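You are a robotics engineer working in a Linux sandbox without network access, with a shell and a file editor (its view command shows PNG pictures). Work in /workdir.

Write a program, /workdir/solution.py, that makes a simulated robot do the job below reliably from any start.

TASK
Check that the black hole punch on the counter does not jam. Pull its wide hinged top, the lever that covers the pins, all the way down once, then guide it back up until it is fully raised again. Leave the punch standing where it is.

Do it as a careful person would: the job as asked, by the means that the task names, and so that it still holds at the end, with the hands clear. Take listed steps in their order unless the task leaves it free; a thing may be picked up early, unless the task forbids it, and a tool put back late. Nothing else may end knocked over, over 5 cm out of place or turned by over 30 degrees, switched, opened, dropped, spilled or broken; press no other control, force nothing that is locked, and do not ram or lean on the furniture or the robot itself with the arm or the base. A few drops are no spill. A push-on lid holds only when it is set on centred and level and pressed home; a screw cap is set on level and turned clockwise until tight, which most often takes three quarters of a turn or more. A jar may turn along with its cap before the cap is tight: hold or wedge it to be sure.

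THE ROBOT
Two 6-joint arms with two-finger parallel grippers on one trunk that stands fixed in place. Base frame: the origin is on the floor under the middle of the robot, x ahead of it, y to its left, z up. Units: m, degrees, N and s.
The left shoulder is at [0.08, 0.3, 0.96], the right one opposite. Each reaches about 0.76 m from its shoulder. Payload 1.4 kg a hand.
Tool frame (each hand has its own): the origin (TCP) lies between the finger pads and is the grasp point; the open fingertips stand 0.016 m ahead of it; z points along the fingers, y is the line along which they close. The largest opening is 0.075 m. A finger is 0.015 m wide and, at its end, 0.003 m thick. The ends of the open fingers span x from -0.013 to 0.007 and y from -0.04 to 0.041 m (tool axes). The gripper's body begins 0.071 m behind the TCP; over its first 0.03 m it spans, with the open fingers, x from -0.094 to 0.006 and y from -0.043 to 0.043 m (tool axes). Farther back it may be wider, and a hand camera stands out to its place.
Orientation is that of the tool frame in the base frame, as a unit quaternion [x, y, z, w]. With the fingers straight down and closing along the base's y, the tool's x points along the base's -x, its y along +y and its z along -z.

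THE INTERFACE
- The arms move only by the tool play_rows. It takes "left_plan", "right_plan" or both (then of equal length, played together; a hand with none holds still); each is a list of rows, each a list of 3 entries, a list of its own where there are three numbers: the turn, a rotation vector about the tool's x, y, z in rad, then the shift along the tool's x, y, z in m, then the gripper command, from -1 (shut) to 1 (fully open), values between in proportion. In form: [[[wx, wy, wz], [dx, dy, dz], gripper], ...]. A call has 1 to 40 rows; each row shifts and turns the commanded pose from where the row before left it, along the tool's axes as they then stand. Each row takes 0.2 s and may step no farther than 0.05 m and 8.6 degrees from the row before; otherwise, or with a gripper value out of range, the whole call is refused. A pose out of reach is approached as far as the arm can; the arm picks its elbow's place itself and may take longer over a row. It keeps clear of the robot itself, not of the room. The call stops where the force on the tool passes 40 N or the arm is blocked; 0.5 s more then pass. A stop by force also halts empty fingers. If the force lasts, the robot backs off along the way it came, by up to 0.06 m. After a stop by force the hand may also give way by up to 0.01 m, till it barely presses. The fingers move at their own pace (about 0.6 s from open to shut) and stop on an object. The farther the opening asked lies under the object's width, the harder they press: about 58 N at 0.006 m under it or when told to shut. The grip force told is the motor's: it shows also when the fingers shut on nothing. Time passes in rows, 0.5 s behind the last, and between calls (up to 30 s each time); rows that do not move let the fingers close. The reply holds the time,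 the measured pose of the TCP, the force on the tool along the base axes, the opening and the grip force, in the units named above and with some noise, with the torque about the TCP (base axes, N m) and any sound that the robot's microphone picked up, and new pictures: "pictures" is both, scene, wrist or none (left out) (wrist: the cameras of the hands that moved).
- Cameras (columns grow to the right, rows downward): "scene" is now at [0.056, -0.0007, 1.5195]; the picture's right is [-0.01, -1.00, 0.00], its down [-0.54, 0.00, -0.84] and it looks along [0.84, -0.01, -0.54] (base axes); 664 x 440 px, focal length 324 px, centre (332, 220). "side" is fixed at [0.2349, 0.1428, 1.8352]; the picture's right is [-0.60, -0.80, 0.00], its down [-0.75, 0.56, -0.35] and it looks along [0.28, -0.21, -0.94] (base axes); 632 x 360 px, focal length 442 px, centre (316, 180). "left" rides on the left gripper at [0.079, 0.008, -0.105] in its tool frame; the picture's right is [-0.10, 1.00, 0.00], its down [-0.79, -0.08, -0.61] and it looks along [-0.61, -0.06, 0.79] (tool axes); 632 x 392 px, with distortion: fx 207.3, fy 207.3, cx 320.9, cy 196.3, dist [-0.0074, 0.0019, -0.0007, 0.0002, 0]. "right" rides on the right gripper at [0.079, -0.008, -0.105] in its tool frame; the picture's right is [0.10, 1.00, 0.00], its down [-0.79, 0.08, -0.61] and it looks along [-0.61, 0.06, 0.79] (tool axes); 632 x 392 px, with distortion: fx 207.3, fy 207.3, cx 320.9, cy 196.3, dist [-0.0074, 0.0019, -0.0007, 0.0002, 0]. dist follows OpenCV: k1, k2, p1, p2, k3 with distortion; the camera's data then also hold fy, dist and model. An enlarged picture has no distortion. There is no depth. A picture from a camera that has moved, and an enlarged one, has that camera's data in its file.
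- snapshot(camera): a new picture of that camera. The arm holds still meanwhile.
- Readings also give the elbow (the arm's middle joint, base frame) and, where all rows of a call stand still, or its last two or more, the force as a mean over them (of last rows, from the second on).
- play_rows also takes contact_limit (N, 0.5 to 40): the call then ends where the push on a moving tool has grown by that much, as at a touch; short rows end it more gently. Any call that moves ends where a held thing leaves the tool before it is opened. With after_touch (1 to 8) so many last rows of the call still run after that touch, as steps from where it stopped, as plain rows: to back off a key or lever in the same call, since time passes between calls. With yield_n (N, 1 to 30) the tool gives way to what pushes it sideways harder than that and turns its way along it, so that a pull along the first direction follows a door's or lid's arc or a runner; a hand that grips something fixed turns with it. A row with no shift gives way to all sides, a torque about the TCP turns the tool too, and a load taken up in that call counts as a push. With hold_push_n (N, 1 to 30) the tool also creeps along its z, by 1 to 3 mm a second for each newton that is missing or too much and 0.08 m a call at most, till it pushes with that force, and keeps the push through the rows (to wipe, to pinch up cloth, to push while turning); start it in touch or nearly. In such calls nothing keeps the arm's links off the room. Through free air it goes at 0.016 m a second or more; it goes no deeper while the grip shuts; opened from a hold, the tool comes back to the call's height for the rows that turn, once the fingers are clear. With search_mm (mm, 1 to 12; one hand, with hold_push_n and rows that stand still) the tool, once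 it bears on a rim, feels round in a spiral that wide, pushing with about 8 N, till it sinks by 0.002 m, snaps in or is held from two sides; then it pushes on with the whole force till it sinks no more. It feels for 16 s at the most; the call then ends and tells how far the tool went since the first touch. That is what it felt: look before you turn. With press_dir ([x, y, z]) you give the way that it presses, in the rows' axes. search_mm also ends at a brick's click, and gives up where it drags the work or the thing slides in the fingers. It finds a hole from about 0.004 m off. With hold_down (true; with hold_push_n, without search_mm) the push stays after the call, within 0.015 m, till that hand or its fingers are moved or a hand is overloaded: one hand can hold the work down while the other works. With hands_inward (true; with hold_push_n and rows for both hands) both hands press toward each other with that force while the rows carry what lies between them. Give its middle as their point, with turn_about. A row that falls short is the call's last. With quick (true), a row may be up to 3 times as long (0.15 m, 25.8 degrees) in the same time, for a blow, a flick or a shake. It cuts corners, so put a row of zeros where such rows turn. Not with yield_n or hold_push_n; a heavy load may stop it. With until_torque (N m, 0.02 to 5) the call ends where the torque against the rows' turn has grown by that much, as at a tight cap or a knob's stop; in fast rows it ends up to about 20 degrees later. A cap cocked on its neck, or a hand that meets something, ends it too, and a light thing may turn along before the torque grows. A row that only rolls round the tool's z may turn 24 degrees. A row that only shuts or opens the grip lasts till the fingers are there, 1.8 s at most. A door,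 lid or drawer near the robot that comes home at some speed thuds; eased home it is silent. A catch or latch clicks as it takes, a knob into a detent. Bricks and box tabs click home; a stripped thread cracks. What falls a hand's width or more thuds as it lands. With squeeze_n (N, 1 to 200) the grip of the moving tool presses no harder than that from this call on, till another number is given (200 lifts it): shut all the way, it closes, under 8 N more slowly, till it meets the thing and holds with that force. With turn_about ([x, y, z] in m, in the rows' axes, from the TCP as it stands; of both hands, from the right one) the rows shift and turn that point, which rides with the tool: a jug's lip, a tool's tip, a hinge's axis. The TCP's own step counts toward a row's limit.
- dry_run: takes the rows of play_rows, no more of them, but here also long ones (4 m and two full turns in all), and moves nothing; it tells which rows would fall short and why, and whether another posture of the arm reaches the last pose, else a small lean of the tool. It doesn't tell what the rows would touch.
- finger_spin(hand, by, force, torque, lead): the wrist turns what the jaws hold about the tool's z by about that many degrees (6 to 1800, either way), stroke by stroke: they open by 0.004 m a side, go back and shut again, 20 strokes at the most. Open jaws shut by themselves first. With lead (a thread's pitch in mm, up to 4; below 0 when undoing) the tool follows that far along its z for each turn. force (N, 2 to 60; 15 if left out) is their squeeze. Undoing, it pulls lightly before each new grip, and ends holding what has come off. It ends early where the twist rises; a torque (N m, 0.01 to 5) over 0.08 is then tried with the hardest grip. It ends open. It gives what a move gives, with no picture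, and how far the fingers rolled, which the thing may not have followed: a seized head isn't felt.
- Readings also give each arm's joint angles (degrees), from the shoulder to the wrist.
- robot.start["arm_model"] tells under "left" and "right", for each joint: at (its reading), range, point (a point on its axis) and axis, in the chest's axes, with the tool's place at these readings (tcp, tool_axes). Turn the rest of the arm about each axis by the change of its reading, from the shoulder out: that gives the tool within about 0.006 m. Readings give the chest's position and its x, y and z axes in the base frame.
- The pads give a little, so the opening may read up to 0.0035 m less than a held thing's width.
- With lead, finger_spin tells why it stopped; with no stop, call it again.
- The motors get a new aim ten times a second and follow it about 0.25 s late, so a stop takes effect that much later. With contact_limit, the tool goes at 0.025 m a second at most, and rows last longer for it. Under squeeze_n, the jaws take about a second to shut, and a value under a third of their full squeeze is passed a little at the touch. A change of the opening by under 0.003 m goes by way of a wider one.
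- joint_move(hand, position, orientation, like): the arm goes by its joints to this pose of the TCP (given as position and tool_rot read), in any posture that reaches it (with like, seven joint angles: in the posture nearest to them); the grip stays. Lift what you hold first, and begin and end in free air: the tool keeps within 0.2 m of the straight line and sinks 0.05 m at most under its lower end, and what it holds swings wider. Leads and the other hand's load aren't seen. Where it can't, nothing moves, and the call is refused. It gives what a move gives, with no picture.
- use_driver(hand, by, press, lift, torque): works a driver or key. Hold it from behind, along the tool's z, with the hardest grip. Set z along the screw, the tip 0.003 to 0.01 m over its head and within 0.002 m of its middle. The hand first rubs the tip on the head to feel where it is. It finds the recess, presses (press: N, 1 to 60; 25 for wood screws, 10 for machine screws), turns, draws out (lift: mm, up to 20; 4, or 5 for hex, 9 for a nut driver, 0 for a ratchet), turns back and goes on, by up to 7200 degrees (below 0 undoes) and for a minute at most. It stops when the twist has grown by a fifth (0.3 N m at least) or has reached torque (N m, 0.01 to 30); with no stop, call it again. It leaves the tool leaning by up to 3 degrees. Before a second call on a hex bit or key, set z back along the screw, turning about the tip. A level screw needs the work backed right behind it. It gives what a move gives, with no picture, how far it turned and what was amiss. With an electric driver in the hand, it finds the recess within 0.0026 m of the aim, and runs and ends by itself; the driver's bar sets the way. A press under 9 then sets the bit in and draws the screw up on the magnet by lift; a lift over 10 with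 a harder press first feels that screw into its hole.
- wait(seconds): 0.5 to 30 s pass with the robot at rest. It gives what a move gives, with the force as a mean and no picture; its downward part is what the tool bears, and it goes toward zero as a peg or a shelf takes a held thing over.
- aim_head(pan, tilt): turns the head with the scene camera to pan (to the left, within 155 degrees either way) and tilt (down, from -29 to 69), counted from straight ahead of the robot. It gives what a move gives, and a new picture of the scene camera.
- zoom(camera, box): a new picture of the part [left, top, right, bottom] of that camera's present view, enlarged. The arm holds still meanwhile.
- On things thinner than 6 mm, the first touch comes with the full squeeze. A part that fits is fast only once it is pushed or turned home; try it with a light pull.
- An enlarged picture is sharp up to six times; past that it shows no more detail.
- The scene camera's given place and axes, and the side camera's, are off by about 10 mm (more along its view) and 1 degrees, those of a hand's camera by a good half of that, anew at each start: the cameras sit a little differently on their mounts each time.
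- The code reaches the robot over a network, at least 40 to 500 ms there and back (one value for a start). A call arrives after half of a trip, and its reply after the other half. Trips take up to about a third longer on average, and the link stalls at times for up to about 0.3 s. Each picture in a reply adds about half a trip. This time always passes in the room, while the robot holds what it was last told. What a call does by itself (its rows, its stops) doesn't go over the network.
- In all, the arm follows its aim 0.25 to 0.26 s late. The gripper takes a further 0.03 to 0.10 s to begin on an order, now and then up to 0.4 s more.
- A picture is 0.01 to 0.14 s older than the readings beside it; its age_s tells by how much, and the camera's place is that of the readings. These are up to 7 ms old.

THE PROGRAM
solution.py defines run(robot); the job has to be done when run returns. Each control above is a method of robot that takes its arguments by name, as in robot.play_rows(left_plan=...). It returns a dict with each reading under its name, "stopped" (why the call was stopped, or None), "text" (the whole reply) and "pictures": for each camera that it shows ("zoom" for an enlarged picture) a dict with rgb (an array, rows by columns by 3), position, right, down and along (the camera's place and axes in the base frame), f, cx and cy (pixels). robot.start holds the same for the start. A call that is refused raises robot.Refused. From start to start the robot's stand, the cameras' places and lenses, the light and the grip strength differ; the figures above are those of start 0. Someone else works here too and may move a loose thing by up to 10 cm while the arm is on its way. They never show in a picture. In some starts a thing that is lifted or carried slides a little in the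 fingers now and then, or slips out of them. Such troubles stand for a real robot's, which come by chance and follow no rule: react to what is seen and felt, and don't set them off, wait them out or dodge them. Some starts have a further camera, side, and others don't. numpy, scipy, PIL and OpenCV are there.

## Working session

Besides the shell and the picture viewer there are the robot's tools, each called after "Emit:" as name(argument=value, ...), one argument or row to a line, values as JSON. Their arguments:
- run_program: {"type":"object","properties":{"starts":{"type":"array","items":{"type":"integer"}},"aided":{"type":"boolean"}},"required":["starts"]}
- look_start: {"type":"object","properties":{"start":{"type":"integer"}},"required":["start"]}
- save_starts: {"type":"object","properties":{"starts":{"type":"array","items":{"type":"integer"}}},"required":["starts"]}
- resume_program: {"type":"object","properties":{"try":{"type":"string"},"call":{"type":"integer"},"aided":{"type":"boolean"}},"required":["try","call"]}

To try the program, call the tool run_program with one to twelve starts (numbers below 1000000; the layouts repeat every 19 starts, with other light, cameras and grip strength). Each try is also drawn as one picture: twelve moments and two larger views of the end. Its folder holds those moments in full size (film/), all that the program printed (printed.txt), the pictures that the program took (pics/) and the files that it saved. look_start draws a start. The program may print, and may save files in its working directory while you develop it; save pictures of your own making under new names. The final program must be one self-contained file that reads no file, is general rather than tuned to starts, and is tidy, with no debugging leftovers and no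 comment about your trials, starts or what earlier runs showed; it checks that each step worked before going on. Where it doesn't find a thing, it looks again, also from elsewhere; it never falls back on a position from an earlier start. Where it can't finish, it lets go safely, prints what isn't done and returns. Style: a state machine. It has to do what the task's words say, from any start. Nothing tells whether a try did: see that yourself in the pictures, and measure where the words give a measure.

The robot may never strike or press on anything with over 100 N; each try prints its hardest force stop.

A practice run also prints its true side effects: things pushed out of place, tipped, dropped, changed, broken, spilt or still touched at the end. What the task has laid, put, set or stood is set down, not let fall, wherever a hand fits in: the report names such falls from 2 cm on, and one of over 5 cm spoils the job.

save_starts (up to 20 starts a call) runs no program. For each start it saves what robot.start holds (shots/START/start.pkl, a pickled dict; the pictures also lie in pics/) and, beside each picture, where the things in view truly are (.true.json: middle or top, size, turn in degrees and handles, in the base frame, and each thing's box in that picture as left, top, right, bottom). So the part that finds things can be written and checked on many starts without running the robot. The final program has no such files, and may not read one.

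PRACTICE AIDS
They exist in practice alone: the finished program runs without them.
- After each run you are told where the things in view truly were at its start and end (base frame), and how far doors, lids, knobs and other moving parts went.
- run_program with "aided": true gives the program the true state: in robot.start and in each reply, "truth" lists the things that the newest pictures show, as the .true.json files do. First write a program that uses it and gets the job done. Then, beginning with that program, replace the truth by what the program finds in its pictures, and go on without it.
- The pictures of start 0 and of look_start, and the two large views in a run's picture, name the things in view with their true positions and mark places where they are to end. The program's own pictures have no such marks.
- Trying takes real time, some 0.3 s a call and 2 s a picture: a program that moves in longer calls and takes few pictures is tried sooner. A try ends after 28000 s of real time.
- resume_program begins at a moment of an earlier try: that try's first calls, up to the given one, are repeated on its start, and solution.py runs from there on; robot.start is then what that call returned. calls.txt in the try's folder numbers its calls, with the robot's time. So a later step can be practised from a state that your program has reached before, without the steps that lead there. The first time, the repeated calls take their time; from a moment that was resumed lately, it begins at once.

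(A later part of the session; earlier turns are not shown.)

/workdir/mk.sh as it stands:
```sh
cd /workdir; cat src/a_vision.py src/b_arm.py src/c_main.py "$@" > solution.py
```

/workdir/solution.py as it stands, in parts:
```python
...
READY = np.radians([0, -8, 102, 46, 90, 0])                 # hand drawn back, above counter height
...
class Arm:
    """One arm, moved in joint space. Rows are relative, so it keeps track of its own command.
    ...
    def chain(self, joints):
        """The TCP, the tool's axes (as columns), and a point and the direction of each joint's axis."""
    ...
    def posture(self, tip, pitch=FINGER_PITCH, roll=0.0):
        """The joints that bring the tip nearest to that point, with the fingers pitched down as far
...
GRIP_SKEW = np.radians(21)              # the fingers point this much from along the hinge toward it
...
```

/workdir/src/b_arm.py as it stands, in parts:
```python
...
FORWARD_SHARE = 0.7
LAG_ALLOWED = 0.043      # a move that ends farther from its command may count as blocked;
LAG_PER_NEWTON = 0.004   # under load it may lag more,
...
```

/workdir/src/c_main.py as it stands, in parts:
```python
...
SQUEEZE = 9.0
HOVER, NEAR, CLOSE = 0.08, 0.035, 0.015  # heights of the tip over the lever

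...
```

View /workdir/runs/025_start10/film.png

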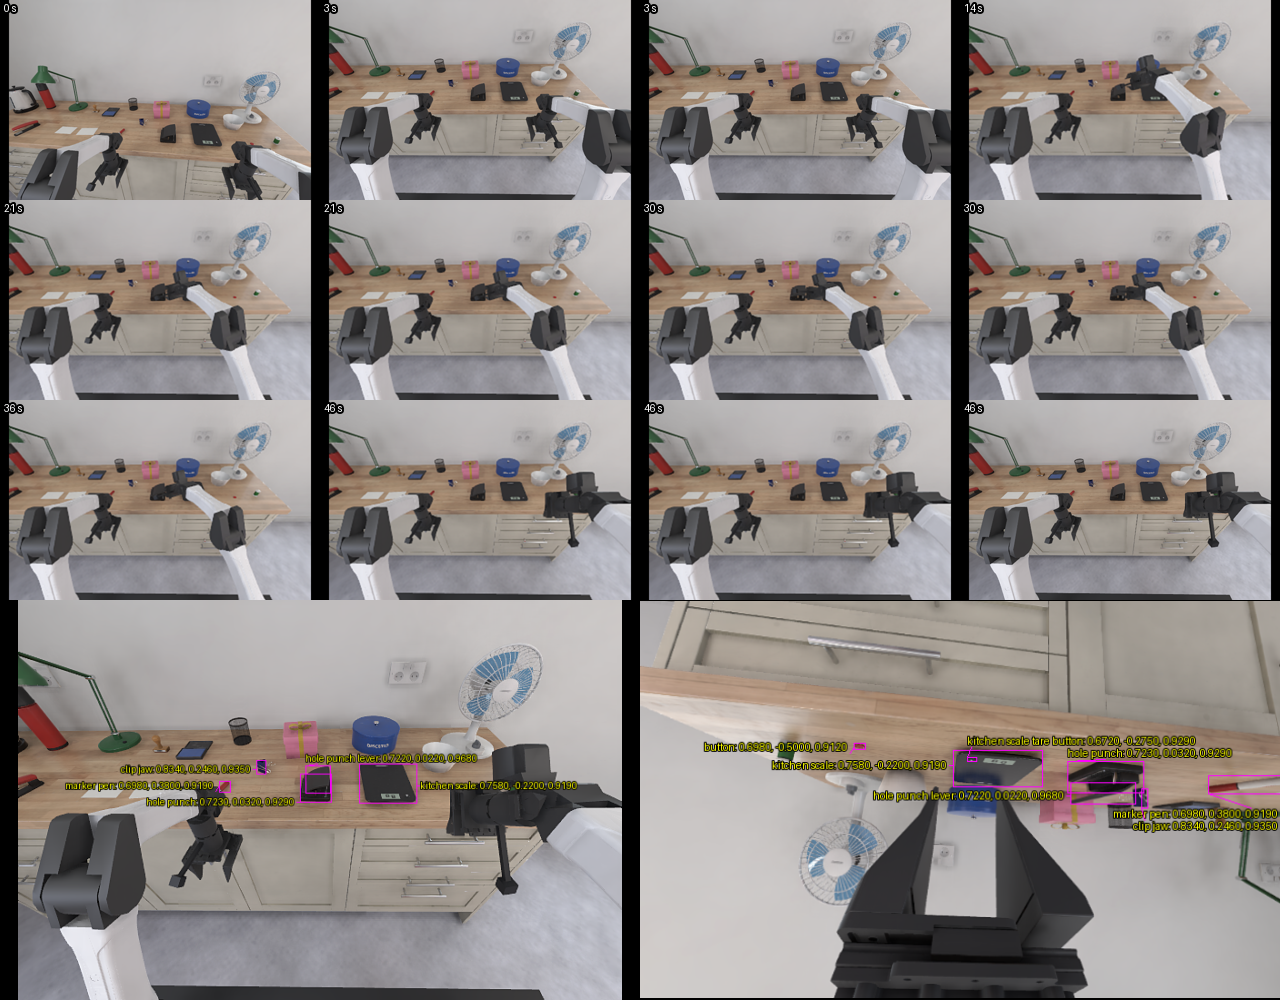

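```bash
cd /workdir && python - <<'E'
import pickle,time,numpy as np
exec(open('/workdir/solution.py').read())
np.set_printoptions(precision=3,suppress=True,linewidth=200)
class R: start=pickle.load(open('/workdir/shots/2/start.pkl','rb'))
a=Arm(R,'right');a.opening=.04;a.heading=GRIP_SKEW
hov=a.posture(np.array([.61,-.067,1.06]))
for RD in (READY,np.radians([0,-8,98,44,90,0])):
  for q0,q1 in ((a.home,RD),(RD,hov)):
    for s in np.linspace(0,1,5)[1:]:
        p,A=a.chain(q0+s*(q1-q0))[:2];print(p+A@[0,0,.016],p+A@[.079,0,-.105],end=' | ' if s in(.25,.75) else '\n')
  print()
E
```

```text
[ 0.409 -0.3    0.908] [ 0.311 -0.301  1.014] | [ 0.42 -0.3   0.95] [ 0.305 -0.301  1.037]
[ 0.424 -0.3    0.994] [ 0.296 -0.3    1.06 ] | [ 0.423 -0.3    1.04 ] [ 0.285 -0.3    1.082]
[ 0.471 -0.249  1.047] [ 0.335 -0.232  1.091] | [ 0.518 -0.193  1.051] [ 0.388 -0.161  1.104]
[ 0.56  -0.133  1.051] [ 0.44  -0.091  1.119] | [ 0.597 -0.072  1.046] [ 0.49  -0.029  1.133]

[ 0.417 -0.3    0.912] [ 0.316 -0.301  1.016] | [ 0.433 -0.3    0.961] [ 0.314 -0.301  1.043]
[ 0.442 -0.3    1.015] [ 0.309 -0.3    1.07 ] | [ 0.442 -0.3    1.072] [ 0.3   -0.3    1.099]
[ 0.486 -0.248  1.072] [ 0.346 -0.231  1.104] | [ 0.527 -0.192  1.068] [ 0.394 -0.159  1.114]
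[ 0.565 -0.132  1.06 ] [ 0.443 -0.091  1.125] | [ 0.597 -0.072  1.046] [ 0.49  -0.029  1.133]
```

```bash
cd /workdir && sed -i 's/^LAG_ALLOWED = 0.043/LAG_ALLOWED = 0.046/' src/b_arm.py && sed -i 's/0.08, 0.035, 0.015/0.08, 0.035, 0.018/' src/c_main.py && bash mk.sh devlog.py && cat > sm.sh <<'E'
for d in runs/$1_start*; do echo "== ${d#*start} $(grep -c ^align $d/log.txt) aligns, min fit $(grep -E '^(align|touch|pull|guide|verify)' $d/log.txt | grep -oE '^[a-z_]+ \[[^]]*\]' | grep -oE '[0-9.]+' | sort -n | head -1), $(grep ^zoom $d/log.txt | cut -d' ' -f1,2 | xargs)"; grep -vE '^(align|zoom|cpu|verify)' $d/log.txt | sed -E 's/ +/ /g; s/\[ /[/g; s/^(pull|guide_up) \[[^]]*\] \[[^]]*\]/\1/; s/^touch \[[^]]*\]/touch/; s/right q \[[^]]*\]//; s/F0.0 dq.*pos [0-9]+//' | xargs -d'\n'; done
E
```

```text
(no output)
```

Emit:
run_program(
  starts=[1008,1011,1014,1017,1020,1023,1027,1030,1007,1009,1010,1012],
)

```text
start 1008: the program ran to its end; ended at 47 s after 15 calls; force stops 0; side effects: none; picture: runs/026_start1008/film.png
truly, at the start (base frame, m): hole punch lever middle [0.72, 0.02, 0.968], turned to -0.0 degrees (shut 0.0, open 16.0); kitchen scale tare button middle [0.672, -0.275, 0.929], slid to -0.0 (shut 0.0, open 0.002); marker pen middle [0.698, 0.38, 0.919], turned -20.0 degrees; button middle [0.698, -0.5, 0.912], turned 0.0 degrees; kitchen scale middle [0.758, -0.22, 0.919], turned -90.0 degrees; hole punch middle [0.72, 0.03, 0.929], turned 0.0 degrees; wire handle middle [0.82, 0.228, 0.935], turned to 0.0 degrees (shut 0.0, open 155.0); clip jaw middle [0.834, 0.246, 0.935], turned to -0.0 degrees (shut 0.0, open 38.0)
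truly, at the end (base frame, m): hole punch lever middle [0.724, 0.022, 0.968], turned to -0.0 degrees (shut 0.0, open 16.0); kitchen scale tare button middle [0.672, -0.275, 0.929], slid to -0.0 (shut 0.0, open 0.002); marker pen middle [0.698, 0.38, 0.919], turned -20.0 degrees; button middle [0.698, -0.5, 0.912], turned 0.0 degrees; kitchen scale middle [0.758, -0.22, 0.919], turned -90.0 degrees; hole punch middle [0.724, 0.032, 0.929], turned 0.0 degrees; wire handle middle [0.82, 0.228, 0.935], turned to 0.0 degrees (shut 0.0, open 155.0); clip jaw middle [0.834, 0.246, 0.935], turned to -0.0 degrees (shut 0.0, open 38.0)
truly, parts that move: hole punch lever turns from 0 (shut) to 16 (open) degrees: -0 at the start, -0 to 16 on the way, -0 at the end; kitchen scale tare button slides from 0 (shut) to 2 (open) mm: -0 at the start, -0 to -0 on the way, -0 at the end; wire handle turns from 0 (shut) to 155 (open) degrees: 0 at the start, 0 to 0 on the way, 0 at the end; clip jaw turns from 0 (shut) to 38 (open) degrees: -0 at the start, -0 to -0 on the way, -0 at the end; wire handle turns from 0 (shut) to 155 (open) degrees: 0 at the start, 0 to 0 on the way, 0 at the end; wire handle turns from 0 (shut) to 155 (open) degrees: 0 at the start, 0 to 0 on the way, 0 at the end
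The lever went all the way down and is fully raised again: the punch does not jam.

start 1011: the program ran to its end; ended at 51 s after 15 calls; force stops 0; side effects: none; picture: runs/026_start1011/film.png
truly, at the start (base frame, m): hole punch lever middle [0.72, 0.02, 0.968], turned to -0.0 degrees (shut 0.0, open 16.0); kitchen scale tare button middle [0.672, -0.275, 0.929], slid to -0.0 (shut 0.0, open 0.002); marker pen middle [0.698, 0.38, 0.919], turned -20.0 degrees; button middle [0.698, -0.5, 0.912], turned 0.0 degrees; kitchen scale middle [0.758, -0.22, 0.919], turned -90.0 degrees; hole punch middle [0.72, 0.03, 0.929], turned 0.0 degrees; wire handle middle [0.82, 0.228, 0.935], turned to 0.0 degrees (shut 0.0, open 155.0); clip jaw middle [0.834, 0.246, 0.935], turned to -0.0 degrees (shut 0.0, open 38.0)
truly, at the end (base frame, m): hole punch lever middle [0.722, 0.021, 0.968], turned to -0.0 degrees (shut 0.0, open 16.0); kitchen scale tare button middle [0.672, -0.275, 0.929], slid to -0.0 (shut 0.0, open 0.002); marker pen middle [0.698, 0.38, 0.919], turned -20.0 degrees; button middle [0.698, -0.5, 0.912], turned 0.0 degrees; kitchen scale middle [0.758, -0.22, 0.919], turned -90.0 degrees; hole punch middle [0.722, 0.032, 0.929], turned -1.0 degrees; wire handle middle [0.82, 0.228, 0.935], turned to 0.0 degrees (shut 0.0, open 155.0); clip jaw middle [0.834, 0.246, 0.935], turned to -0.0 degrees (shut 0.0, open 38.0)
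truly, parts that move: hole punch lever turns from 0 (shut) to 16 (open) degrees: -0 at the start, -0 to 16 on the way, -0 at the end; kitchen scale tare button slides from 0 (shut) to 2 (open) mm: -0 at the start, -0 to -0 on the way, -0 at the end; wire handle turns from 0 (shut) to 155 (open) degrees: 0 at the start, 0 to 0 on the way, 0 at the end; clip jaw turns from 0 (shut) to 38 (open) degrees: -0 at the start, -0 to -0 on the way, -0 at the end; wire handle turns from 0 (shut) to 155 (open) degrees: 0 at the start, 0 to 0 on the way, 0 at the end; wire handle turns from 0 (shut) to 155 (open) degrees: 0 at the start, 0 to 0 on the way, 0 at the end
The lever went all the way down and is fully raised again: the punch does not jam.

start 1014: the program ran to its end; ended at 55 s after 16 calls; force stops 0; side effects: none; picture: runs/026_start1014/film.png
truly, at the start (base frame, m): hole punch lever middle [0.72, 0.02, 0.968], turned to -0.0 degrees (shut 0.0, open 16.0); kitchen scale tare button middle [0.672, -0.275, 0.929], slid to -0.0 (shut 0.0, open 0.002); marker pen middle [0.698, 0.38, 0.919], turned -20.0 degrees; button middle [0.698, -0.5, 0.912], turned 0.0 degrees; kitchen scale middle [0.758, -0.22, 0.919], turned -90.0 degrees; hole punch middle [0.72, 0.03, 0.929], turned 0.0 degrees; wire handle middle [0.82, 0.228, 0.935], turned to 0.0 degrees (shut 0.0, open 155.0); clip jaw middle [0.834, 0.246, 0.935], turned to -0.0 degrees (shut 0.0, open 38.0)
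truly, at the end (base frame, m): hole punch lever middle [0.722, 0.021, 0.968], turned to -0.0 degrees (shut 0.0, open 16.0); kitchen scale tare button middle [0.672, -0.275, 0.929], slid to -0.0 (shut 0.0, open 0.002); marker pen middle [0.698, 0.38, 0.919], turned -20.0 degrees; button middle [0.698, -0.5, 0.912], turned 0.0 degrees; kitchen scale middle [0.758, -0.22, 0.919], turned -90.0 degrees; hole punch middle [0.722, 0.032, 0.929], turned 0.0 degrees; wire handle middle [0.82, 0.228, 0.935], turned to 0.0 degrees (shut 0.0, open 155.0); clip jaw middle [0.834, 0.246, 0.935], turned to -0.0 degrees (shut 0.0, open 38.0)
truly, parts that move: hole punch lever turns from 0 (shut) to 16 (open) degrees: -0 at the start, -0 to 16 on the way, -0 at the end; kitchen scale tare button slides from 0 (shut) to 2 (open) mm: -0 at the start, -0 to -0 on the way, -0 at the end; wire handle turns from 0 (shut) to 155 (open) degrees: 0 at the start, 0 to 0 on the way, 0 at the end; clip jaw turns from 0 (shut) to 38 (open) degrees: -0 at the start, -0 to -0 on the way, -0 at the end; wire handle turns from 0 (shut) to 155 (open) degrees: 0 at the start, 0 to 0 on the way, 0 at the end; wire handle turns from 0 (shut) to 155 (open) degrees: 0 at the start, 0 to 0 on the way, 0 at the end
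The lever went all the way down and is fully raised again: the punch does not jam.

start 1017: the program ran to its end; ended at 52 s after 15 calls; force stops 0; side effects: none; picture: runs/026_start1017/film.png
truly, at the start (base frame, m): hole punch lever middle [0.72, 0.02, 0.968], turned to -0.0 degrees (shut 0.0, open 16.0); kitchen scale tare button middle [0.672, -0.275, 0.929], slid to -0.0 (shut 0.0, open 0.002); marker pen middle [0.698, 0.38, 0.919], turned -20.0 degrees; button middle [0.698, -0.5, 0.912], turned 0.0 degrees; kitchen scale middle [0.758, -0.22, 0.919], turned -90.0 degrees; hole punch middle [0.72, 0.03, 0.929], turned 0.0 degrees; wire handle middle [0.82, 0.228, 0.935], turned to 0.0 degrees (shut 0.0, open 155.0); clip jaw middle [0.834, 0.246, 0.935], turned to -0.0 degrees (shut 0.0, open 38.0)
truly, at the end (base frame, m): hole punch lever middle [0.721, 0.021, 0.968], turned to -0.0 degrees (shut 0.0, open 16.0); kitchen scale tare button middle [0.672, -0.275, 0.929], slid to -0.0 (shut 0.0, open 0.002); marker pen middle [0.698, 0.38, 0.919], turned -20.0 degrees; button middle [0.698, -0.5, 0.912], turned 0.0 degrees; kitchen scale middle [0.758, -0.22, 0.919], turned -90.0 degrees; hole punch middle [0.722, 0.031, 0.929], turned -1.0 degrees; wire handle middle [0.82, 0.228, 0.935], turned to 0.0 degrees (shut 0.0, open 155.0); clip jaw middle [0.834, 0.246, 0.935], turned to -0.0 degrees (shut 0.0, open 38.0)
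truly, parts that move: hole punch lever turns from 0 (shut) to 16 (open) degrees: -0 at the start, -0 to 16 on the way, -0 at the end; kitchen scale tare button slides from 0 (shut) to 2 (open) mm: -0 at the start, -0 to -0 on the way, -0 at the end; wire handle turns from 0 (shut) to 155 (open) degrees: 0 at the start, 0 to 0 on the way, 0 at the end; clip jaw turns from 0 (shut) to 38 (open) degrees: -0 at the start, -0 to -0 on the way, -0 at the end; wire handle turns from 0 (shut) to 155 (open) degrees: 0 at the start, 0 to 0 on the way, 0 at the end; wire handle turns from 0 (shut) to 155 (open) degrees: 0 at the start, 0 to 0 on the way, 0 at the end
The lever went all the way down and is fully raised again: the punch does not jam.

start 1020: the program ran to its end; ended at 51 s after 16 calls; force stops 0; side effects: none; picture: runs/026_start1020/film.png
truly, at the start (base frame, m): hole punch lever middle [0.72, 0.02, 0.968], turned to -0.0 degrees (shut 0.0, open 16.0); kitchen scale tare button middle [0.672, -0.275, 0.929], slid to -0.0 (shut 0.0, open 0.002); marker pen middle [0.698, 0.38, 0.919], turned -20.0 degrees; button middle [0.698, -0.5, 0.912], turned 0.0 degrees; kitchen scale middle [0.758, -0.22, 0.919], turned -90.0 degrees; hole punch middle [0.72, 0.03, 0.929], turned 0.0 degrees; wire handle middle [0.82, 0.228, 0.935], turned to 0.0 degrees (shut 0.0, open 155.0); clip jaw middle [0.834, 0.246, 0.935], turned to -0.0 degrees (shut 0.0, open 38.0)
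truly, at the end (base frame, m): hole punch lever middle [0.724, 0.023, 0.968], turned to -0.0 degrees (shut 0.0, open 16.0); kitchen scale tare button middle [0.672, -0.275, 0.929], slid to -0.0 (shut 0.0, open 0.002); marker pen middle [0.698, 0.38, 0.919], turned -20.0 degrees; button middle [0.698, -0.5, 0.912], turned 0.0 degrees; kitchen scale middle [0.758, -0.22, 0.919], turned -90.0 degrees; hole punch middle [0.724, 0.033, 0.929], turned -3.0 degrees; wire handle middle [0.82, 0.228, 0.935], turned to 0.0 degrees (shut 0.0, open 155.0); clip jaw middle [0.834, 0.246, 0.935], turned to -0.0 degrees (shut 0.0, open 38.0)
truly, parts that move: hole punch lever turns from 0 (shut) to 16 (open) degrees: -0 at the start, -0 to 16 on the way, -0 at the end; kitchen scale tare button slides from 0 (shut) to 2 (open) mm: -0 at the start, -0 to -0 on the way, -0 at the end; wire handle turns from 0 (shut) to 155 (open) degrees: 0 at the start, 0 to 0 on the way, 0 at the end; clip jaw turns from 0 (shut) to 38 (open) degrees: -0 at the start, -0 to -0 on the way, -0 at the end; wire handle turns from 0 (shut) to 155 (open) degrees: 0 at the start, 0 to 0 on the way, 0 at the end; wire handle turns from 0 (shut) to 155 (open) degrees: 0 at the start, 0 to 0 on the way, 0 at the end
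The lever went all the way down and is fully raised again: the punch does not jam.

start 1023: the program ran to its end; ended at 47 s after 15 calls; force stops 0; side effects: none; picture: runs/026_start1023/film.png
truly, at the start (base frame, m): hole punch lever middle [0.72, 0.02, 0.968], turned to -0.0 degrees (shut 0.0, open 16.0); kitchen scale tare button middle [0.672, -0.275, 0.929], slid to -0.0 (shut 0.0, open 0.002); marker pen middle [0.698, 0.38, 0.919], turned -20.0 degrees; button middle [0.698, -0.5, 0.912], turned 0.0 degrees; kitchen scale middle [0.758, -0.22, 0.919], turned -90.0 degrees; hole punch middle [0.72, 0.03, 0.929], turned 0.0 degrees; wire handle middle [0.82, 0.228, 0.935], turned to 0.0 degrees (shut 0.0, open 155.0); clip jaw middle [0.834, 0.246, 0.935], turned to -0.0 degrees (shut 0.0, open 38.0)
truly, at the end (base frame, m): hole punch lever middle [0.722, 0.021, 0.968], turned to -0.0 degrees (shut 0.0, open 16.0); kitchen scale tare button middle [0.672, -0.275, 0.929], slid to -0.0 (shut 0.0, open 0.002); marker pen middle [0.698, 0.38, 0.919], turned -20.0 degrees; button middle [0.698, -0.5, 0.912], turned 0.0 degrees; kitchen scale middle [0.758, -0.22, 0.919], turned -90.0 degrees; hole punch middle [0.723, 0.032, 0.929], turned -1.0 degrees; wire handle middle [0.82, 0.228, 0.935], turned to 0.0 degrees (shut 0.0, open 155.0); clip jaw middle [0.834, 0.246, 0.935], turned to -0.0 degrees (shut 0.0, open 38.0)
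truly, parts that move: hole punch lever turns from 0 (shut) to 16 (open) degrees: -0 at the start, -0 to 15.7 on the way, -0 at the end; kitchen scale tare button slides from 0 (shut) to 2 (open) mm: -0 at the start, -0 to -0 on the way, -0 at the end; wire handle turns from 0 (shut) to 155 (open) degrees: 0 at the start, 0 to 0 on the way, 0 at the end; clip jaw turns from 0 (shut) to 38 (open) degrees: -0 at the start, -0 to -0 on the way, -0 at the end; wire handle turns from 0 (shut) to 155 (open) degrees: 0 at the start, 0 to 0 on the way, 0 at the end; wire handle turns from 0 (shut) to 155 (open) degrees: 0 at the start, 0 to 0 on the way, 0 at the end
The lever went all the way down and is fully raised again: the punch does not jam.

start 1027: the program ran to its end; ended at 44 s after 15 calls; force stops 0; side effects: none; picture: runs/026_start1027/film.png
truly, at the start (base frame, m): hole punch lever middle [0.72, 0.02, 0.968], turned to -0.0 degrees (shut 0.0, open 16.0); kitchen scale tare button middle [0.672, -0.275, 0.929], slid to -0.0 (shut 0.0, open 0.002); marker pen middle [0.698, 0.38, 0.919], turned -20.0 degrees; button middle [0.698, -0.5, 0.912], turned 0.0 degrees; kitchen scale middle [0.758, -0.22, 0.919], turned -90.0 degrees; hole punch middle [0.72, 0.03, 0.929], turned 0.0 degrees; wire handle middle [0.82, 0.228, 0.935], turned to 0.0 degrees (shut 0.0, open 155.0); clip jaw middle [0.834, 0.246, 0.935], turned to -0.0 degrees (shut 0.0, open 38.0)
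truly, at the end (base frame, m): hole punch lever middle [0.726, 0.024, 0.968], turned to -0.0 degrees (shut 0.0, open 16.0); kitchen scale tare button middle [0.672, -0.275, 0.929], slid to -0.0 (shut 0.0, open 0.002); marker pen middle [0.698, 0.38, 0.919], turned -20.0 degrees; button middle [0.698, -0.5, 0.912], turned 0.0 degrees; kitchen scale middle [0.758, -0.22, 0.919], turned -90.0 degrees; hole punch middle [0.725, 0.034, 0.929], turned 1.0 degrees; wire handle middle [0.82, 0.228, 0.935], turned to 0.0 degrees (shut 0.0, open 155.0); clip jaw middle [0.834, 0.246, 0.935], turned to -0.0 degrees (shut 0.0, open 38.0)
truly, parts that move: hole punch lever turns from 0 (shut) to 16 (open) degrees: -0 at the start, -0 to 16 on the way, -0 at the end; kitchen scale tare button slides from 0 (shut) to 2 (open) mm: -0 at the start, -0 to -0 on the way, -0 at the end; wire handle turns from 0 (shut) to 155 (open) degrees: 0 at the start, 0 to 0 on the way, 0 at the end; clip jaw turns from 0 (shut) to 38 (open) degrees: -0 at the start, -0 to -0 on the way, -0 at the end; wire handle turns from 0 (shut) to 155 (open) degrees: 0 at the start, 0 to 0 on the way, 0 at the end; wire handle turns from 0 (shut) to 155 (open) degrees: 0 at the start, 0 to 0 on the way, 0 at the end
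The lever went all the way down and is fully raised again: the punch does not jam.

start 1030: the program ran to its end; ended at 49 s after 15 calls; force stops 0; side effects: none; picture: runs/026_start1030/film.png
truly, at the start (base frame, m): hole punch lever middle [0.72, 0.02, 0.968], turned to -0.0 degrees (shut 0.0, open 16.0); kitchen scale tare button middle [0.672, -0.275, 0.929], slid to -0.0 (shut 0.0, open 0.002); marker pen middle [0.698, 0.38, 0.919], turned -20.0 degrees; button middle [0.698, -0.5, 0.912], turned 0.0 degrees; kitchen scale middle [0.758, -0.22, 0.919], turned -90.0 degrees; hole punch middle [0.72, 0.03, 0.929], turned 0.0 degrees; wire handle middle [0.82, 0.228, 0.935], turned to 0.0 degrees (shut 0.0, open 155.0); clip jaw middle [0.834, 0.246, 0.935], turned to -0.0 degrees (shut 0.0, open 38.0)
truly, at the end (base frame, m): hole punch lever middle [0.721, 0.021, 0.968], turned to -0.0 degrees (shut 0.0, open 16.0); kitchen scale tare button middle [0.672, -0.275, 0.929], slid to -0.0 (shut 0.0, open 0.002); marker pen middle [0.698, 0.38, 0.919], turned -20.0 degrees; kitchen scale middle [0.758, -0.22, 0.919], turned -90.0 degrees; button middle [0.698, -0.5, 0.912], turned 0.0 degrees; hole punch middle [0.721, 0.031, 0.929], turned 0.0 degrees; wire handle middle [0.82, 0.228, 0.935], turned to 0.0 degrees (shut 0.0, open 155.0); clip jaw middle [0.834, 0.246, 0.935], turned to -0.0 degrees (shut 0.0, open 38.0)
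truly, parts that move: hole punch lever turns from 0 (shut) to 16 (open) degrees: -0 at the start, -0 to 16 on the way, -0 at the end; kitchen scale tare button slides from 0 (shut) to 2 (open) mm: -0 at the start, -0 to -0 on the way, -0 at the end; wire handle turns from 0 (shut) to 155 (open) degrees: 0 at the start, 0 to 0 on the way, 0 at the end; clip jaw turns from 0 (shut) to 38 (open) degrees: -0 at the start, -0 to -0 on the way, -0 at the end; wire handle turns from 0 (shut) to 155 (open) degrees: 0 at the start, 0 to 0 on the way, 0 at the end; wire handle turns from 0 (shut) to 155 (open) degrees: 0 at the start, 0 to 0 on the way, 0 at the end
The lever went all the way down and is fully raised again: the punch does not jam.

start 1007: the program ran to its end; ended at 50 s after 15 calls; force stops 0; side effects: none; picture: runs/026_start1007/film.png
truly, at the start (base frame, m): hole punch lever middle [0.67, 0.02, 0.968], turned to -0.0 degrees (shut 0.0, open 16.0); kitchen scale tare button middle [0.622, -0.275, 0.929], slid to -0.0 (shut 0.0, open 0.002); marker pen middle [0.648, 0.38, 0.919], turned -20.0 degrees; kitchen scale middle [0.708, -0.22, 0.919], turned -90.0 degrees; button middle [0.648, -0.5, 0.912], turned 0.0 degrees; hole punch middle [0.67, 0.03, 0.929], turned 0.0 degrees; wire handle middle [0.77, 0.228, 0.935], turned to 0.0 degrees (shut 0.0, open 155.0); clip jaw middle [0.784, 0.246, 0.935], turned to -0.0 degrees (shut 0.0, open 38.0); binder clip middle [0.791, 0.244, 0.935], turned 80.0 degrees; top right counter drawer middle [0.774, -0.443, 0.778], slid to 0.0 (shut 0.0, open 0.475); wire handle middle [0.805, 0.222, 0.935], turned to 0.0 degrees (shut 0.0, open 155.0); backing card middle [0.678,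 0.63, 0.91], turned -85.0 degrees; right counter cupboard door middle [0.577, 0.148, 0.51], turned to 0.0 degrees (shut 0.0, open 94.0); small bowl middle [0.818, -0.44, 0.945], turned 0.0 degrees; thread spool middle [0.668, -0.65, 0.931], turned 0.0 degrees
truly, at the end (base frame, m): hole punch lever middle [0.671, 0.02, 0.968], turned to -0.0 degrees (shut 0.0, open 16.0); kitchen scale tare button middle [0.622, -0.275, 0.929], slid to -0.0 (shut 0.0, open 0.002); marker pen middle [0.648, 0.38, 0.919], turned -20.0 degrees; kitchen scale middle [0.708, -0.22, 0.919], turned -90.0 degrees; button middle [0.648, -0.5, 0.912], turned 0.0 degrees; hole punch middle [0.671, 0.031, 0.929], turned 0.0 degrees; wire handle middle [0.77, 0.228, 0.935], turned to 0.0 degrees (shut 0.0, open 155.0); clip jaw middle [0.784, 0.246, 0.935], turned to -0.0 degrees (shut 0.0, open 38.0); binder clip middle [0.791, 0.244, 0.935], turned 80.0 degrees; wire handle middle [0.805, 0.222, 0.935], turned to 0.0 degrees (shut 0.0, open 155.0); backing card middle [0.678, 0.63, 0.91], turned -85.0 degrees; small bowl middle [0.818, -0.44, 0.945], turned 0.0 degrees; right counter cupboard door middle [0.577, 0.148, 0.51], turned to 0.0 degrees (shut 0.0, open 94.0); thread spool middle [0.668, -0.65, 0.931], turned 0.0 degrees
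truly, parts that move: hole punch lever turns from 0 (shut) to 16 (open) degrees: -0 at the start, -0 to 16 on the way, -0 at the end; kitchen scale tare button slides from 0 (shut) to 2 (open) mm: -0 at the start, -0 to -0 on the way, -0 at the end; wire handle turns from 0 (shut) to 155 (open) degrees: 0 at the start, 0 to 0 on the way, 0 at the end; clip jaw turns from 0 (shut) to 38 (open) degrees: -0 at the start, -0 to -0 on the way, -0 at the end; top right counter drawer slides from 0 (shut) to 475 (open) mm: 0 at the start, 0 to 0 on the way, 0 at the end; wire handle turns from 0 (shut) to 155 (open) degrees: 0 at the start, 0 to 0 on the way, 0 at the end; right counter cupboard door turns from 0 (shut) to 94 (open) degrees: 0 at the start, 0 to 0 on the way, 0 at the end
The lever went all the way down and is fully raised again: the punch does not jam.

start 1009: the program ran to its end; ended at 50 s after 15 calls; force stops 0; side effects: none; picture: runs/026_start1009/film.png
truly, at the start (base frame, m): hole punch lever middle [0.67, -0.03, 0.968], turned to -0.0 degrees (shut 0.0, open 16.0); kitchen scale tare button middle [0.622, -0.325, 0.929], slid to -0.0 (shut 0.0, open 0.002); marker pen middle [0.648, 0.33, 0.919], turned -20.0 degrees; kitchen scale middle [0.708, -0.27, 0.919], turned -90.0 degrees; button middle [0.648, -0.55, 0.912], turned 0.0 degrees; wire handle middle [0.77, 0.178, 0.935], turned to 0.0 degrees (shut 0.0, open 155.0); backing card middle [0.678, 0.58, 0.91], turned -85.0 degrees; hole punch middle [0.67, -0.02, 0.929], turned 0.0 degrees; clip jaw middle [0.784, 0.196, 0.935], turned to -0.0 degrees (shut 0.0, open 38.0); binder clip middle [0.791, 0.194, 0.935], turned 80.0 degrees; wire handle middle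 [0.805, 0.172, 0.935], turned to 0.0 degrees (shut 0.0, open 155.0); top right counter drawer middle [0.774, -0.493, 0.778], slid to 0.0 (shut 0.0, open 0.475)
truly, at the end (base frame, m): hole punch lever middle [0.672, -0.029, 0.968], turned to -0.0 degrees (shut 0.0, open 16.0); kitchen scale tare button middle [0.622, -0.325, 0.929], slid to -0.0 (shut 0.0, open 0.002); marker pen middle [0.648, 0.33, 0.919], turned -20.0 degrees; kitchen scale middle [0.708, -0.27, 0.919], turned -90.0 degrees; button middle [0.648, -0.55, 0.912], turned 0.0 degrees; wire handle middle [0.77, 0.178, 0.935], turned to 0.0 degrees (shut 0.0, open 155.0); backing card middle [0.678, 0.58, 0.91], turned -85.0 degrees; clip jaw middle [0.784, 0.196, 0.935], turned to -0.0 degrees (shut 0.0, open 38.0); hole punch middle [0.672, -0.018, 0.929], turned -1.0 degrees; binder clip middle [0.791, 0.194, 0.935], turned 80.0 degrees; wire handle middle [0.805, 0.172, 0.935], turned to 0.0 degrees (shut 0.0, open 155.0)
truly, parts that move: hole punch lever turns from 0 (shut) to 16 (open) degrees: -0 at the start, -0 to 16 on the way, -0 at the end; kitchen scale tare button slides from 0 (shut) to 2 (open) mm: -0 at the start, -0 to -0 on the way, -0 at the end; wire handle turns from 0 (shut) to 155 (open) degrees: 0 at the start, 0 to 0 on the way, 0 at the end; clip jaw turns from 0 (shut) to 38 (open) degrees: -0 at the start, -0 to -0 on the way, -0 at the end; wire handle turns from 0 (shut) to 155 (open) degrees: 0 at the start, 0 to 0 on the way, 0 at the end; top right counter drawer slides from 0 (shut) to 475 (open) mm: 0 at the start, 0 to 0 on the way, 0 at the end
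The lever went all the way down and is fully raised again: the punch does not jam.

start 1010: the program ran to its end; ended at 47 s after 15 calls; force stops 0; side effects: none; picture: runs/026_start1010/film.png
truly, at the start (base frame, m): hole punch lever middle [0.67, 0.02, 0.968], turned to -0.0 degrees (shut 0.0, open 16.0); kitchen scale tare button middle [0.622, -0.275, 0.929], slid to -0.0 (shut 0.0, open 0.002); marker pen middle [0.648, 0.38, 0.919], turned -20.0 degrees; kitchen scale middle [0.708, -0.22, 0.919], turned -90.0 degrees; button middle [0.648, -0.5, 0.912], turned 0.0 degrees; hole punch middle [0.67, 0.03, 0.929], turned 0.0 degrees; wire handle middle [0.77, 0.228, 0.935], turned to 0.0 degrees (shut 0.0, open 155.0); clip jaw middle [0.784, 0.246, 0.935], turned to -0.0 degrees (shut 0.0, open 38.0); binder clip middle [0.791, 0.244, 0.935], turned 80.0 degrees; wire handle middle [0.805, 0.222, 0.935], turned to 0.0 degrees (shut 0.0, open 155.0); top right counter drawer middle [0.774, -0.443, 0.778], slid to 0.0 (shut 0.0, open 0.475); backing card middle [0.678, 0.63, 0.91], turned -85.0 degrees; right counter cupboard door middle [0.577, 0.148, 0.51], turned to 0.0 degrees (shut 0.0, open 94.0); thread spool middle [0.668, -0.65, 0.931], turned 0.0 degrees; small bowl middle [0.818, -0.44, 0.945], turned 0.0 degrees
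truly, at the end (base frame, m): hole punch lever middle [0.671, 0.02, 0.968], turned to -0.0 degrees (shut 0.0, open 16.0); kitchen scale tare button middle [0.622, -0.275, 0.929], slid to -0.0 (shut 0.0, open 0.002); marker pen middle [0.648, 0.38, 0.919], turned -20.0 degrees; kitchen scale middle [0.708, -0.22, 0.919], turned -90.0 degrees; button middle [0.648, -0.5, 0.912], turned 0.0 degrees; hole punch middle [0.671, 0.031, 0.929], turned 0.0 degrees; wire handle middle [0.77, 0.228, 0.935], turned to 0.0 degrees (shut 0.0, open 155.0); clip jaw middle [0.784, 0.246, 0.935], turned to -0.0 degrees (shut 0.0, open 38.0); binder clip middle [0.791, 0.244, 0.935], turned 80.0 degrees; wire handle middle [0.805, 0.222, 0.935], turned to 0.0 degrees (shut 0.0, open 155.0); backing card middle [0.678, 0.63, 0.91], turned -85.0 degrees; right counter cupboard door middle [0.577, 0.148, 0.51], turned to 0.0 degrees (shut 0.0, open 94.0); small bowl middle [0.818, -0.44, 0.945], turned 0.0 degrees
truly, parts that move: hole punch lever turns from 0 (shut) to 16 (open) degrees: -0 at the start, -0 to 16 on the way, -0 at the end; kitchen scale tare button slides from 0 (shut) to 2 (open) mm: -0 at the start, -0 to -0 on the way, -0 at the end; wire handle turns from 0 (shut) to 155 (open) degrees: 0 at the start, 0 to 0 on the way, 0 at the end; clip jaw turns from 0 (shut) to 38 (open) degrees: -0 at the start, -0 to -0 on the way, -0 at the end; wire handle turns from 0 (shut) to 155 (open) degrees: 0 at the start, 0 to 0 on the way, 0 at the end; top right counter drawer slides from 0 (shut) to 475 (open) mm: 0 at the start, 0 to 0 on the way, 0 at the end; right counter cupboard door turns from 0 (shut) to 94 (open) degrees: 0 at the start, 0 to 0 on the way, 0 at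 the end
The lever went all the way down and is fully raised again: the punch does not jam.

start 1012: the program ran to its end; ended at 48 s after 16 calls; force stops 0; side effects: none; picture: runs/026_start1012/film.png
truly, at the start (base frame, m): hole punch lever middle [0.67, -0.03, 0.968], turned to -0.0 degrees (shut 0.0, open 16.0); kitchen scale tare button middle [0.622, -0.325, 0.929], slid to -0.0 (shut 0.0, open 0.002); marker pen middle [0.648, 0.33, 0.919], turned -20.0 degrees; kitchen scale middle [0.708, -0.27, 0.919], turned -90.0 degrees; button middle [0.648, -0.55, 0.912], turned 0.0 degrees; wire handle middle [0.77, 0.178, 0.935], turned to 0.0 degrees (shut 0.0, open 155.0); backing card middle [0.678, 0.58, 0.91], turned -85.0 degrees; hole punch middle [0.67, -0.02, 0.929], turned 0.0 degrees; clip jaw middle [0.784, 0.196, 0.935], turned to -0.0 degrees (shut 0.0, open 38.0); binder clip middle [0.791, 0.194, 0.935], turned 80.0 degrees; wire handle middle [0.805, 0.172, 0.935], turned to 0.0 degrees (shut 0.0, open 155.0); top right counter drawer middle [0.774, -0.493, 0.778], slid to 0.0 (shut 0.0, open 0.475)
truly, at the end (base frame, m): hole punch lever middle [0.671, -0.03, 0.968], turned to -0.0 degrees (shut 0.0, open 16.0); kitchen scale tare button middle [0.622, -0.325, 0.929], slid to -0.0 (shut 0.0, open 0.002); marker pen middle [0.648, 0.33, 0.919], turned -20.0 degrees; kitchen scale middle [0.708, -0.27, 0.919], turned -90.0 degrees; button middle [0.648, -0.55, 0.912], turned 0.0 degrees; wire handle middle [0.77, 0.178, 0.935], turned to 0.0 degrees (shut 0.0, open 155.0); backing card middle [0.678, 0.58, 0.91], turned -85.0 degrees; hole punch middle [0.671, -0.02, 0.929], turned 0.0 degrees; clip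 jaw middle [0.784, 0.196, 0.935], turned to -0.0 degrees (shut 0.0, open 38.0); binder clip middle [0.791, 0.194, 0.935], turned 80.0 degrees; wire handle middle [0.805, 0.172, 0.935], turned to 0.0 degrees (shut 0.0, open 155.0)
truly, parts that move: hole punch lever turns from 0 (shut) to 16 (open) degrees: -0 at the start, -0 to 16 on the way, -0 at the end; kitchen scale tare button slides from 0 (shut) to 2 (open) mm: -0 at the start, -0 to -0 on the way, -0 at the end; wire handle turns from 0 (shut) to 155 (open) degrees: 0 at the start, 0 to 0 on the way, 0 at the end; clip jaw turns from 0 (shut) to 38 (open) degrees: -0 at the start, -0 to -0 on the way, -0 at the end; wire handle turns from 0 (shut) to 155 (open) degrees: 0 at the start, 0 to 0 on the way, 0 at the end; top right counter drawer slides from 0 (shut) to 475 (open) mm: 0 at the start, 0 to 0 on the way, 0 at the end
The lever went all the way down and is fully raised again: the punch does not jam.
```

```bash
cd /workdir && bash sm.sh 026
```

```text
== 1007 3 aligns, min fit 0.93, zoom 1.0
touch [3.5 -0. 3.3] seen 1.2  tilt [-0.1 -1.6 2.7] dz 12  grip w 0.0181 pull seen 15.8 F13.0 dq [6.1 1.1 4.5 2.2] pos 85 w 0.0189 THUD slip [-1.2 -1.6]  guide_up seen 0.2  w 0.0159 slip [-3.3 -2.5] 
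== 1008 3 aligns, min fit 0.91, zoom 0.99
touch [-2.1 0.2 5. ] seen 0.2  tilt [0.7 -4.1 0.1] dz 20  grip w 0.0165 pull seen 15.6 F12.8 dq [5.8 3.2 5.9 2.7] pos 108 w 0.0174 THUD slip [-3.8 0.8]  guide_up seen 0.8  w 0.0081 slip [-9.1 -1.3] 
== 1009 3 aligns, min fit 0.93, zoom 0.99
touch [2.9 2.4 3.9] seen 0.5  tilt [-0.7 4.3 0. ] dz -19  grip w 0.0174 pull seen 17.2 F13.0 dq [5.6 2.3 3. 3.2] pos 84 w 0.018 THUD slip [-1.9 2.7]  guide_up seen -0.3  w 0.0145 slip [-6.8 5.2] 
== 1010 3 aligns, min fit 0.92, zoom 1.0
touch [2. 1. 3.7] seen 0.1  tilt [-1.1 2. 1.5] dz -6  grip w 0.0174 pull seen 15.8 F13.0 dq [5.8 1.8 3.7 2. ] pos 86 w 0.0193 THUD slip [-0.6 0.7]  guide_up seen -0.0  w 0.0162 slip [-2.8 0.4] 
== 1011 3 aligns, min fit 0.94, zoom 1.0
touch [3.1 -0.7 3.7] seen 1.4  tilt [-0.9 -0.3 0.9] dz 2  grip w 0.0189 pull seen 14.9 F11.9 dq [5.8 2.1 5.4 2.6] pos 99 w 0.0202 THUD slip [1.1 -2.4]  guide_up seen -0.2  w 0.0144 slip [-3. -3.3] 
== 1012 4 aligns, min fit 0.92, zoom 0.98
touch [1.6 -0.7 2.7] seen 1.7  tilt [0.5 -1. 0. ] dz 4  grip w 0.0164 pull seen 16.1 F13.0 dq [5.3 2.3 3.1 3.1] pos 81 w 0.0178 THUD slip [-1.1 -0.8]  guide_up seen -0.1  w 0.0157 slip [-3. -0.7] 
== 1014 2 aligns, min fit 0.94, zoom 1.0
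touch [-4.2 0.4 4.5] seen 0.1  tilt [-0.2 -0.9 1.2] dz 9  touch [-1.4 1.8 4.7] seen 0.1  tilt [-0.3 -0.9 1.3] dz 9  grip w 0.0178 pull seen 15.9 F12.2 dq [6.1 2.3 5.1 2.7] pos 102 w 0.0172 THUD slip [-3.6 4.4]  guide_up seen 0.8  w 0.012 slip [-9. 2.2] 
== 1017 3 aligns, min fit 0.95, zoom 1.0
touch [-0.4 0.3 4.6] seen -0.2  tilt [-0.3 3.4 -0.4] dz -16  grip w 0.0161 pull seen 14.5 F10.3 dq [5.1 1.8 3.6 2.1] pos 83 w 0.0173 THUD slip [-2.7 -2.1]  guide_up seen -0.1  w 0.0136 slip [-4.9 -2.2] 
== 1020 4 aligns, min fit 0.77, zoom 1.0
touch [-0.1 0.4 4.7] seen -0.2  tilt [0.9 2.2 -3. ] dz -17  grip w 0.0178 pull seen 14.9 F10.2 dq [4.6 2.3 4.4 2.4] pos 85 w 0.0204 THUD slip [0.4 -1.1]  guide_up seen -0.1  w 0.0132 slip [-4.6 -2.9] 
== 1023 3 aligns, min fit 0.94, zoom 1.0
touch [1.1 0.7 3.7] seen -0.2  tilt [-1.9 3.7 1.6] dz -13  grip w 0.017 pull seen 16.4 F10.3 dq [4.8 2.5 3.9 1.8] pos 85 w 0.0189 THUD slip [1.1 -1.8]  guide_up seen -0.1  w 0.0145 slip [-3.1 0.5] 
== 1027 3 aligns, min fit 0.92, zoom 1.0
touch [-2.9 -0.2 4.4] seen -0.1  tilt [0.6 -3.6 0.9] dz 20  grip w 0.0126 pull seen 16.3 F13.0 dq [5.7 3.6 5.2 2.9] pos 107 w 0.0096 THUD slip [-7.4 -1.4]  !! guide_up Stopped stopped in row 14 (right hand): the held thing left the tool; the commanded pose
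== 1030 3 aligns, min fit 0.96, zoom 1.0
touch [-1.4 0.8 4.1] seen -0.1  tilt [-1.5 -0.3 0.4] dz 3  grip w 0.0179 pull seen 14.9 F12.0 dq [6.2 1.6 5.5 2.6] pos 100 w 0.0178 THUD slip [-3.5 2.1]  guide_up seen -0.0  w 0.0146 slip [-6.6 2.7] 
```

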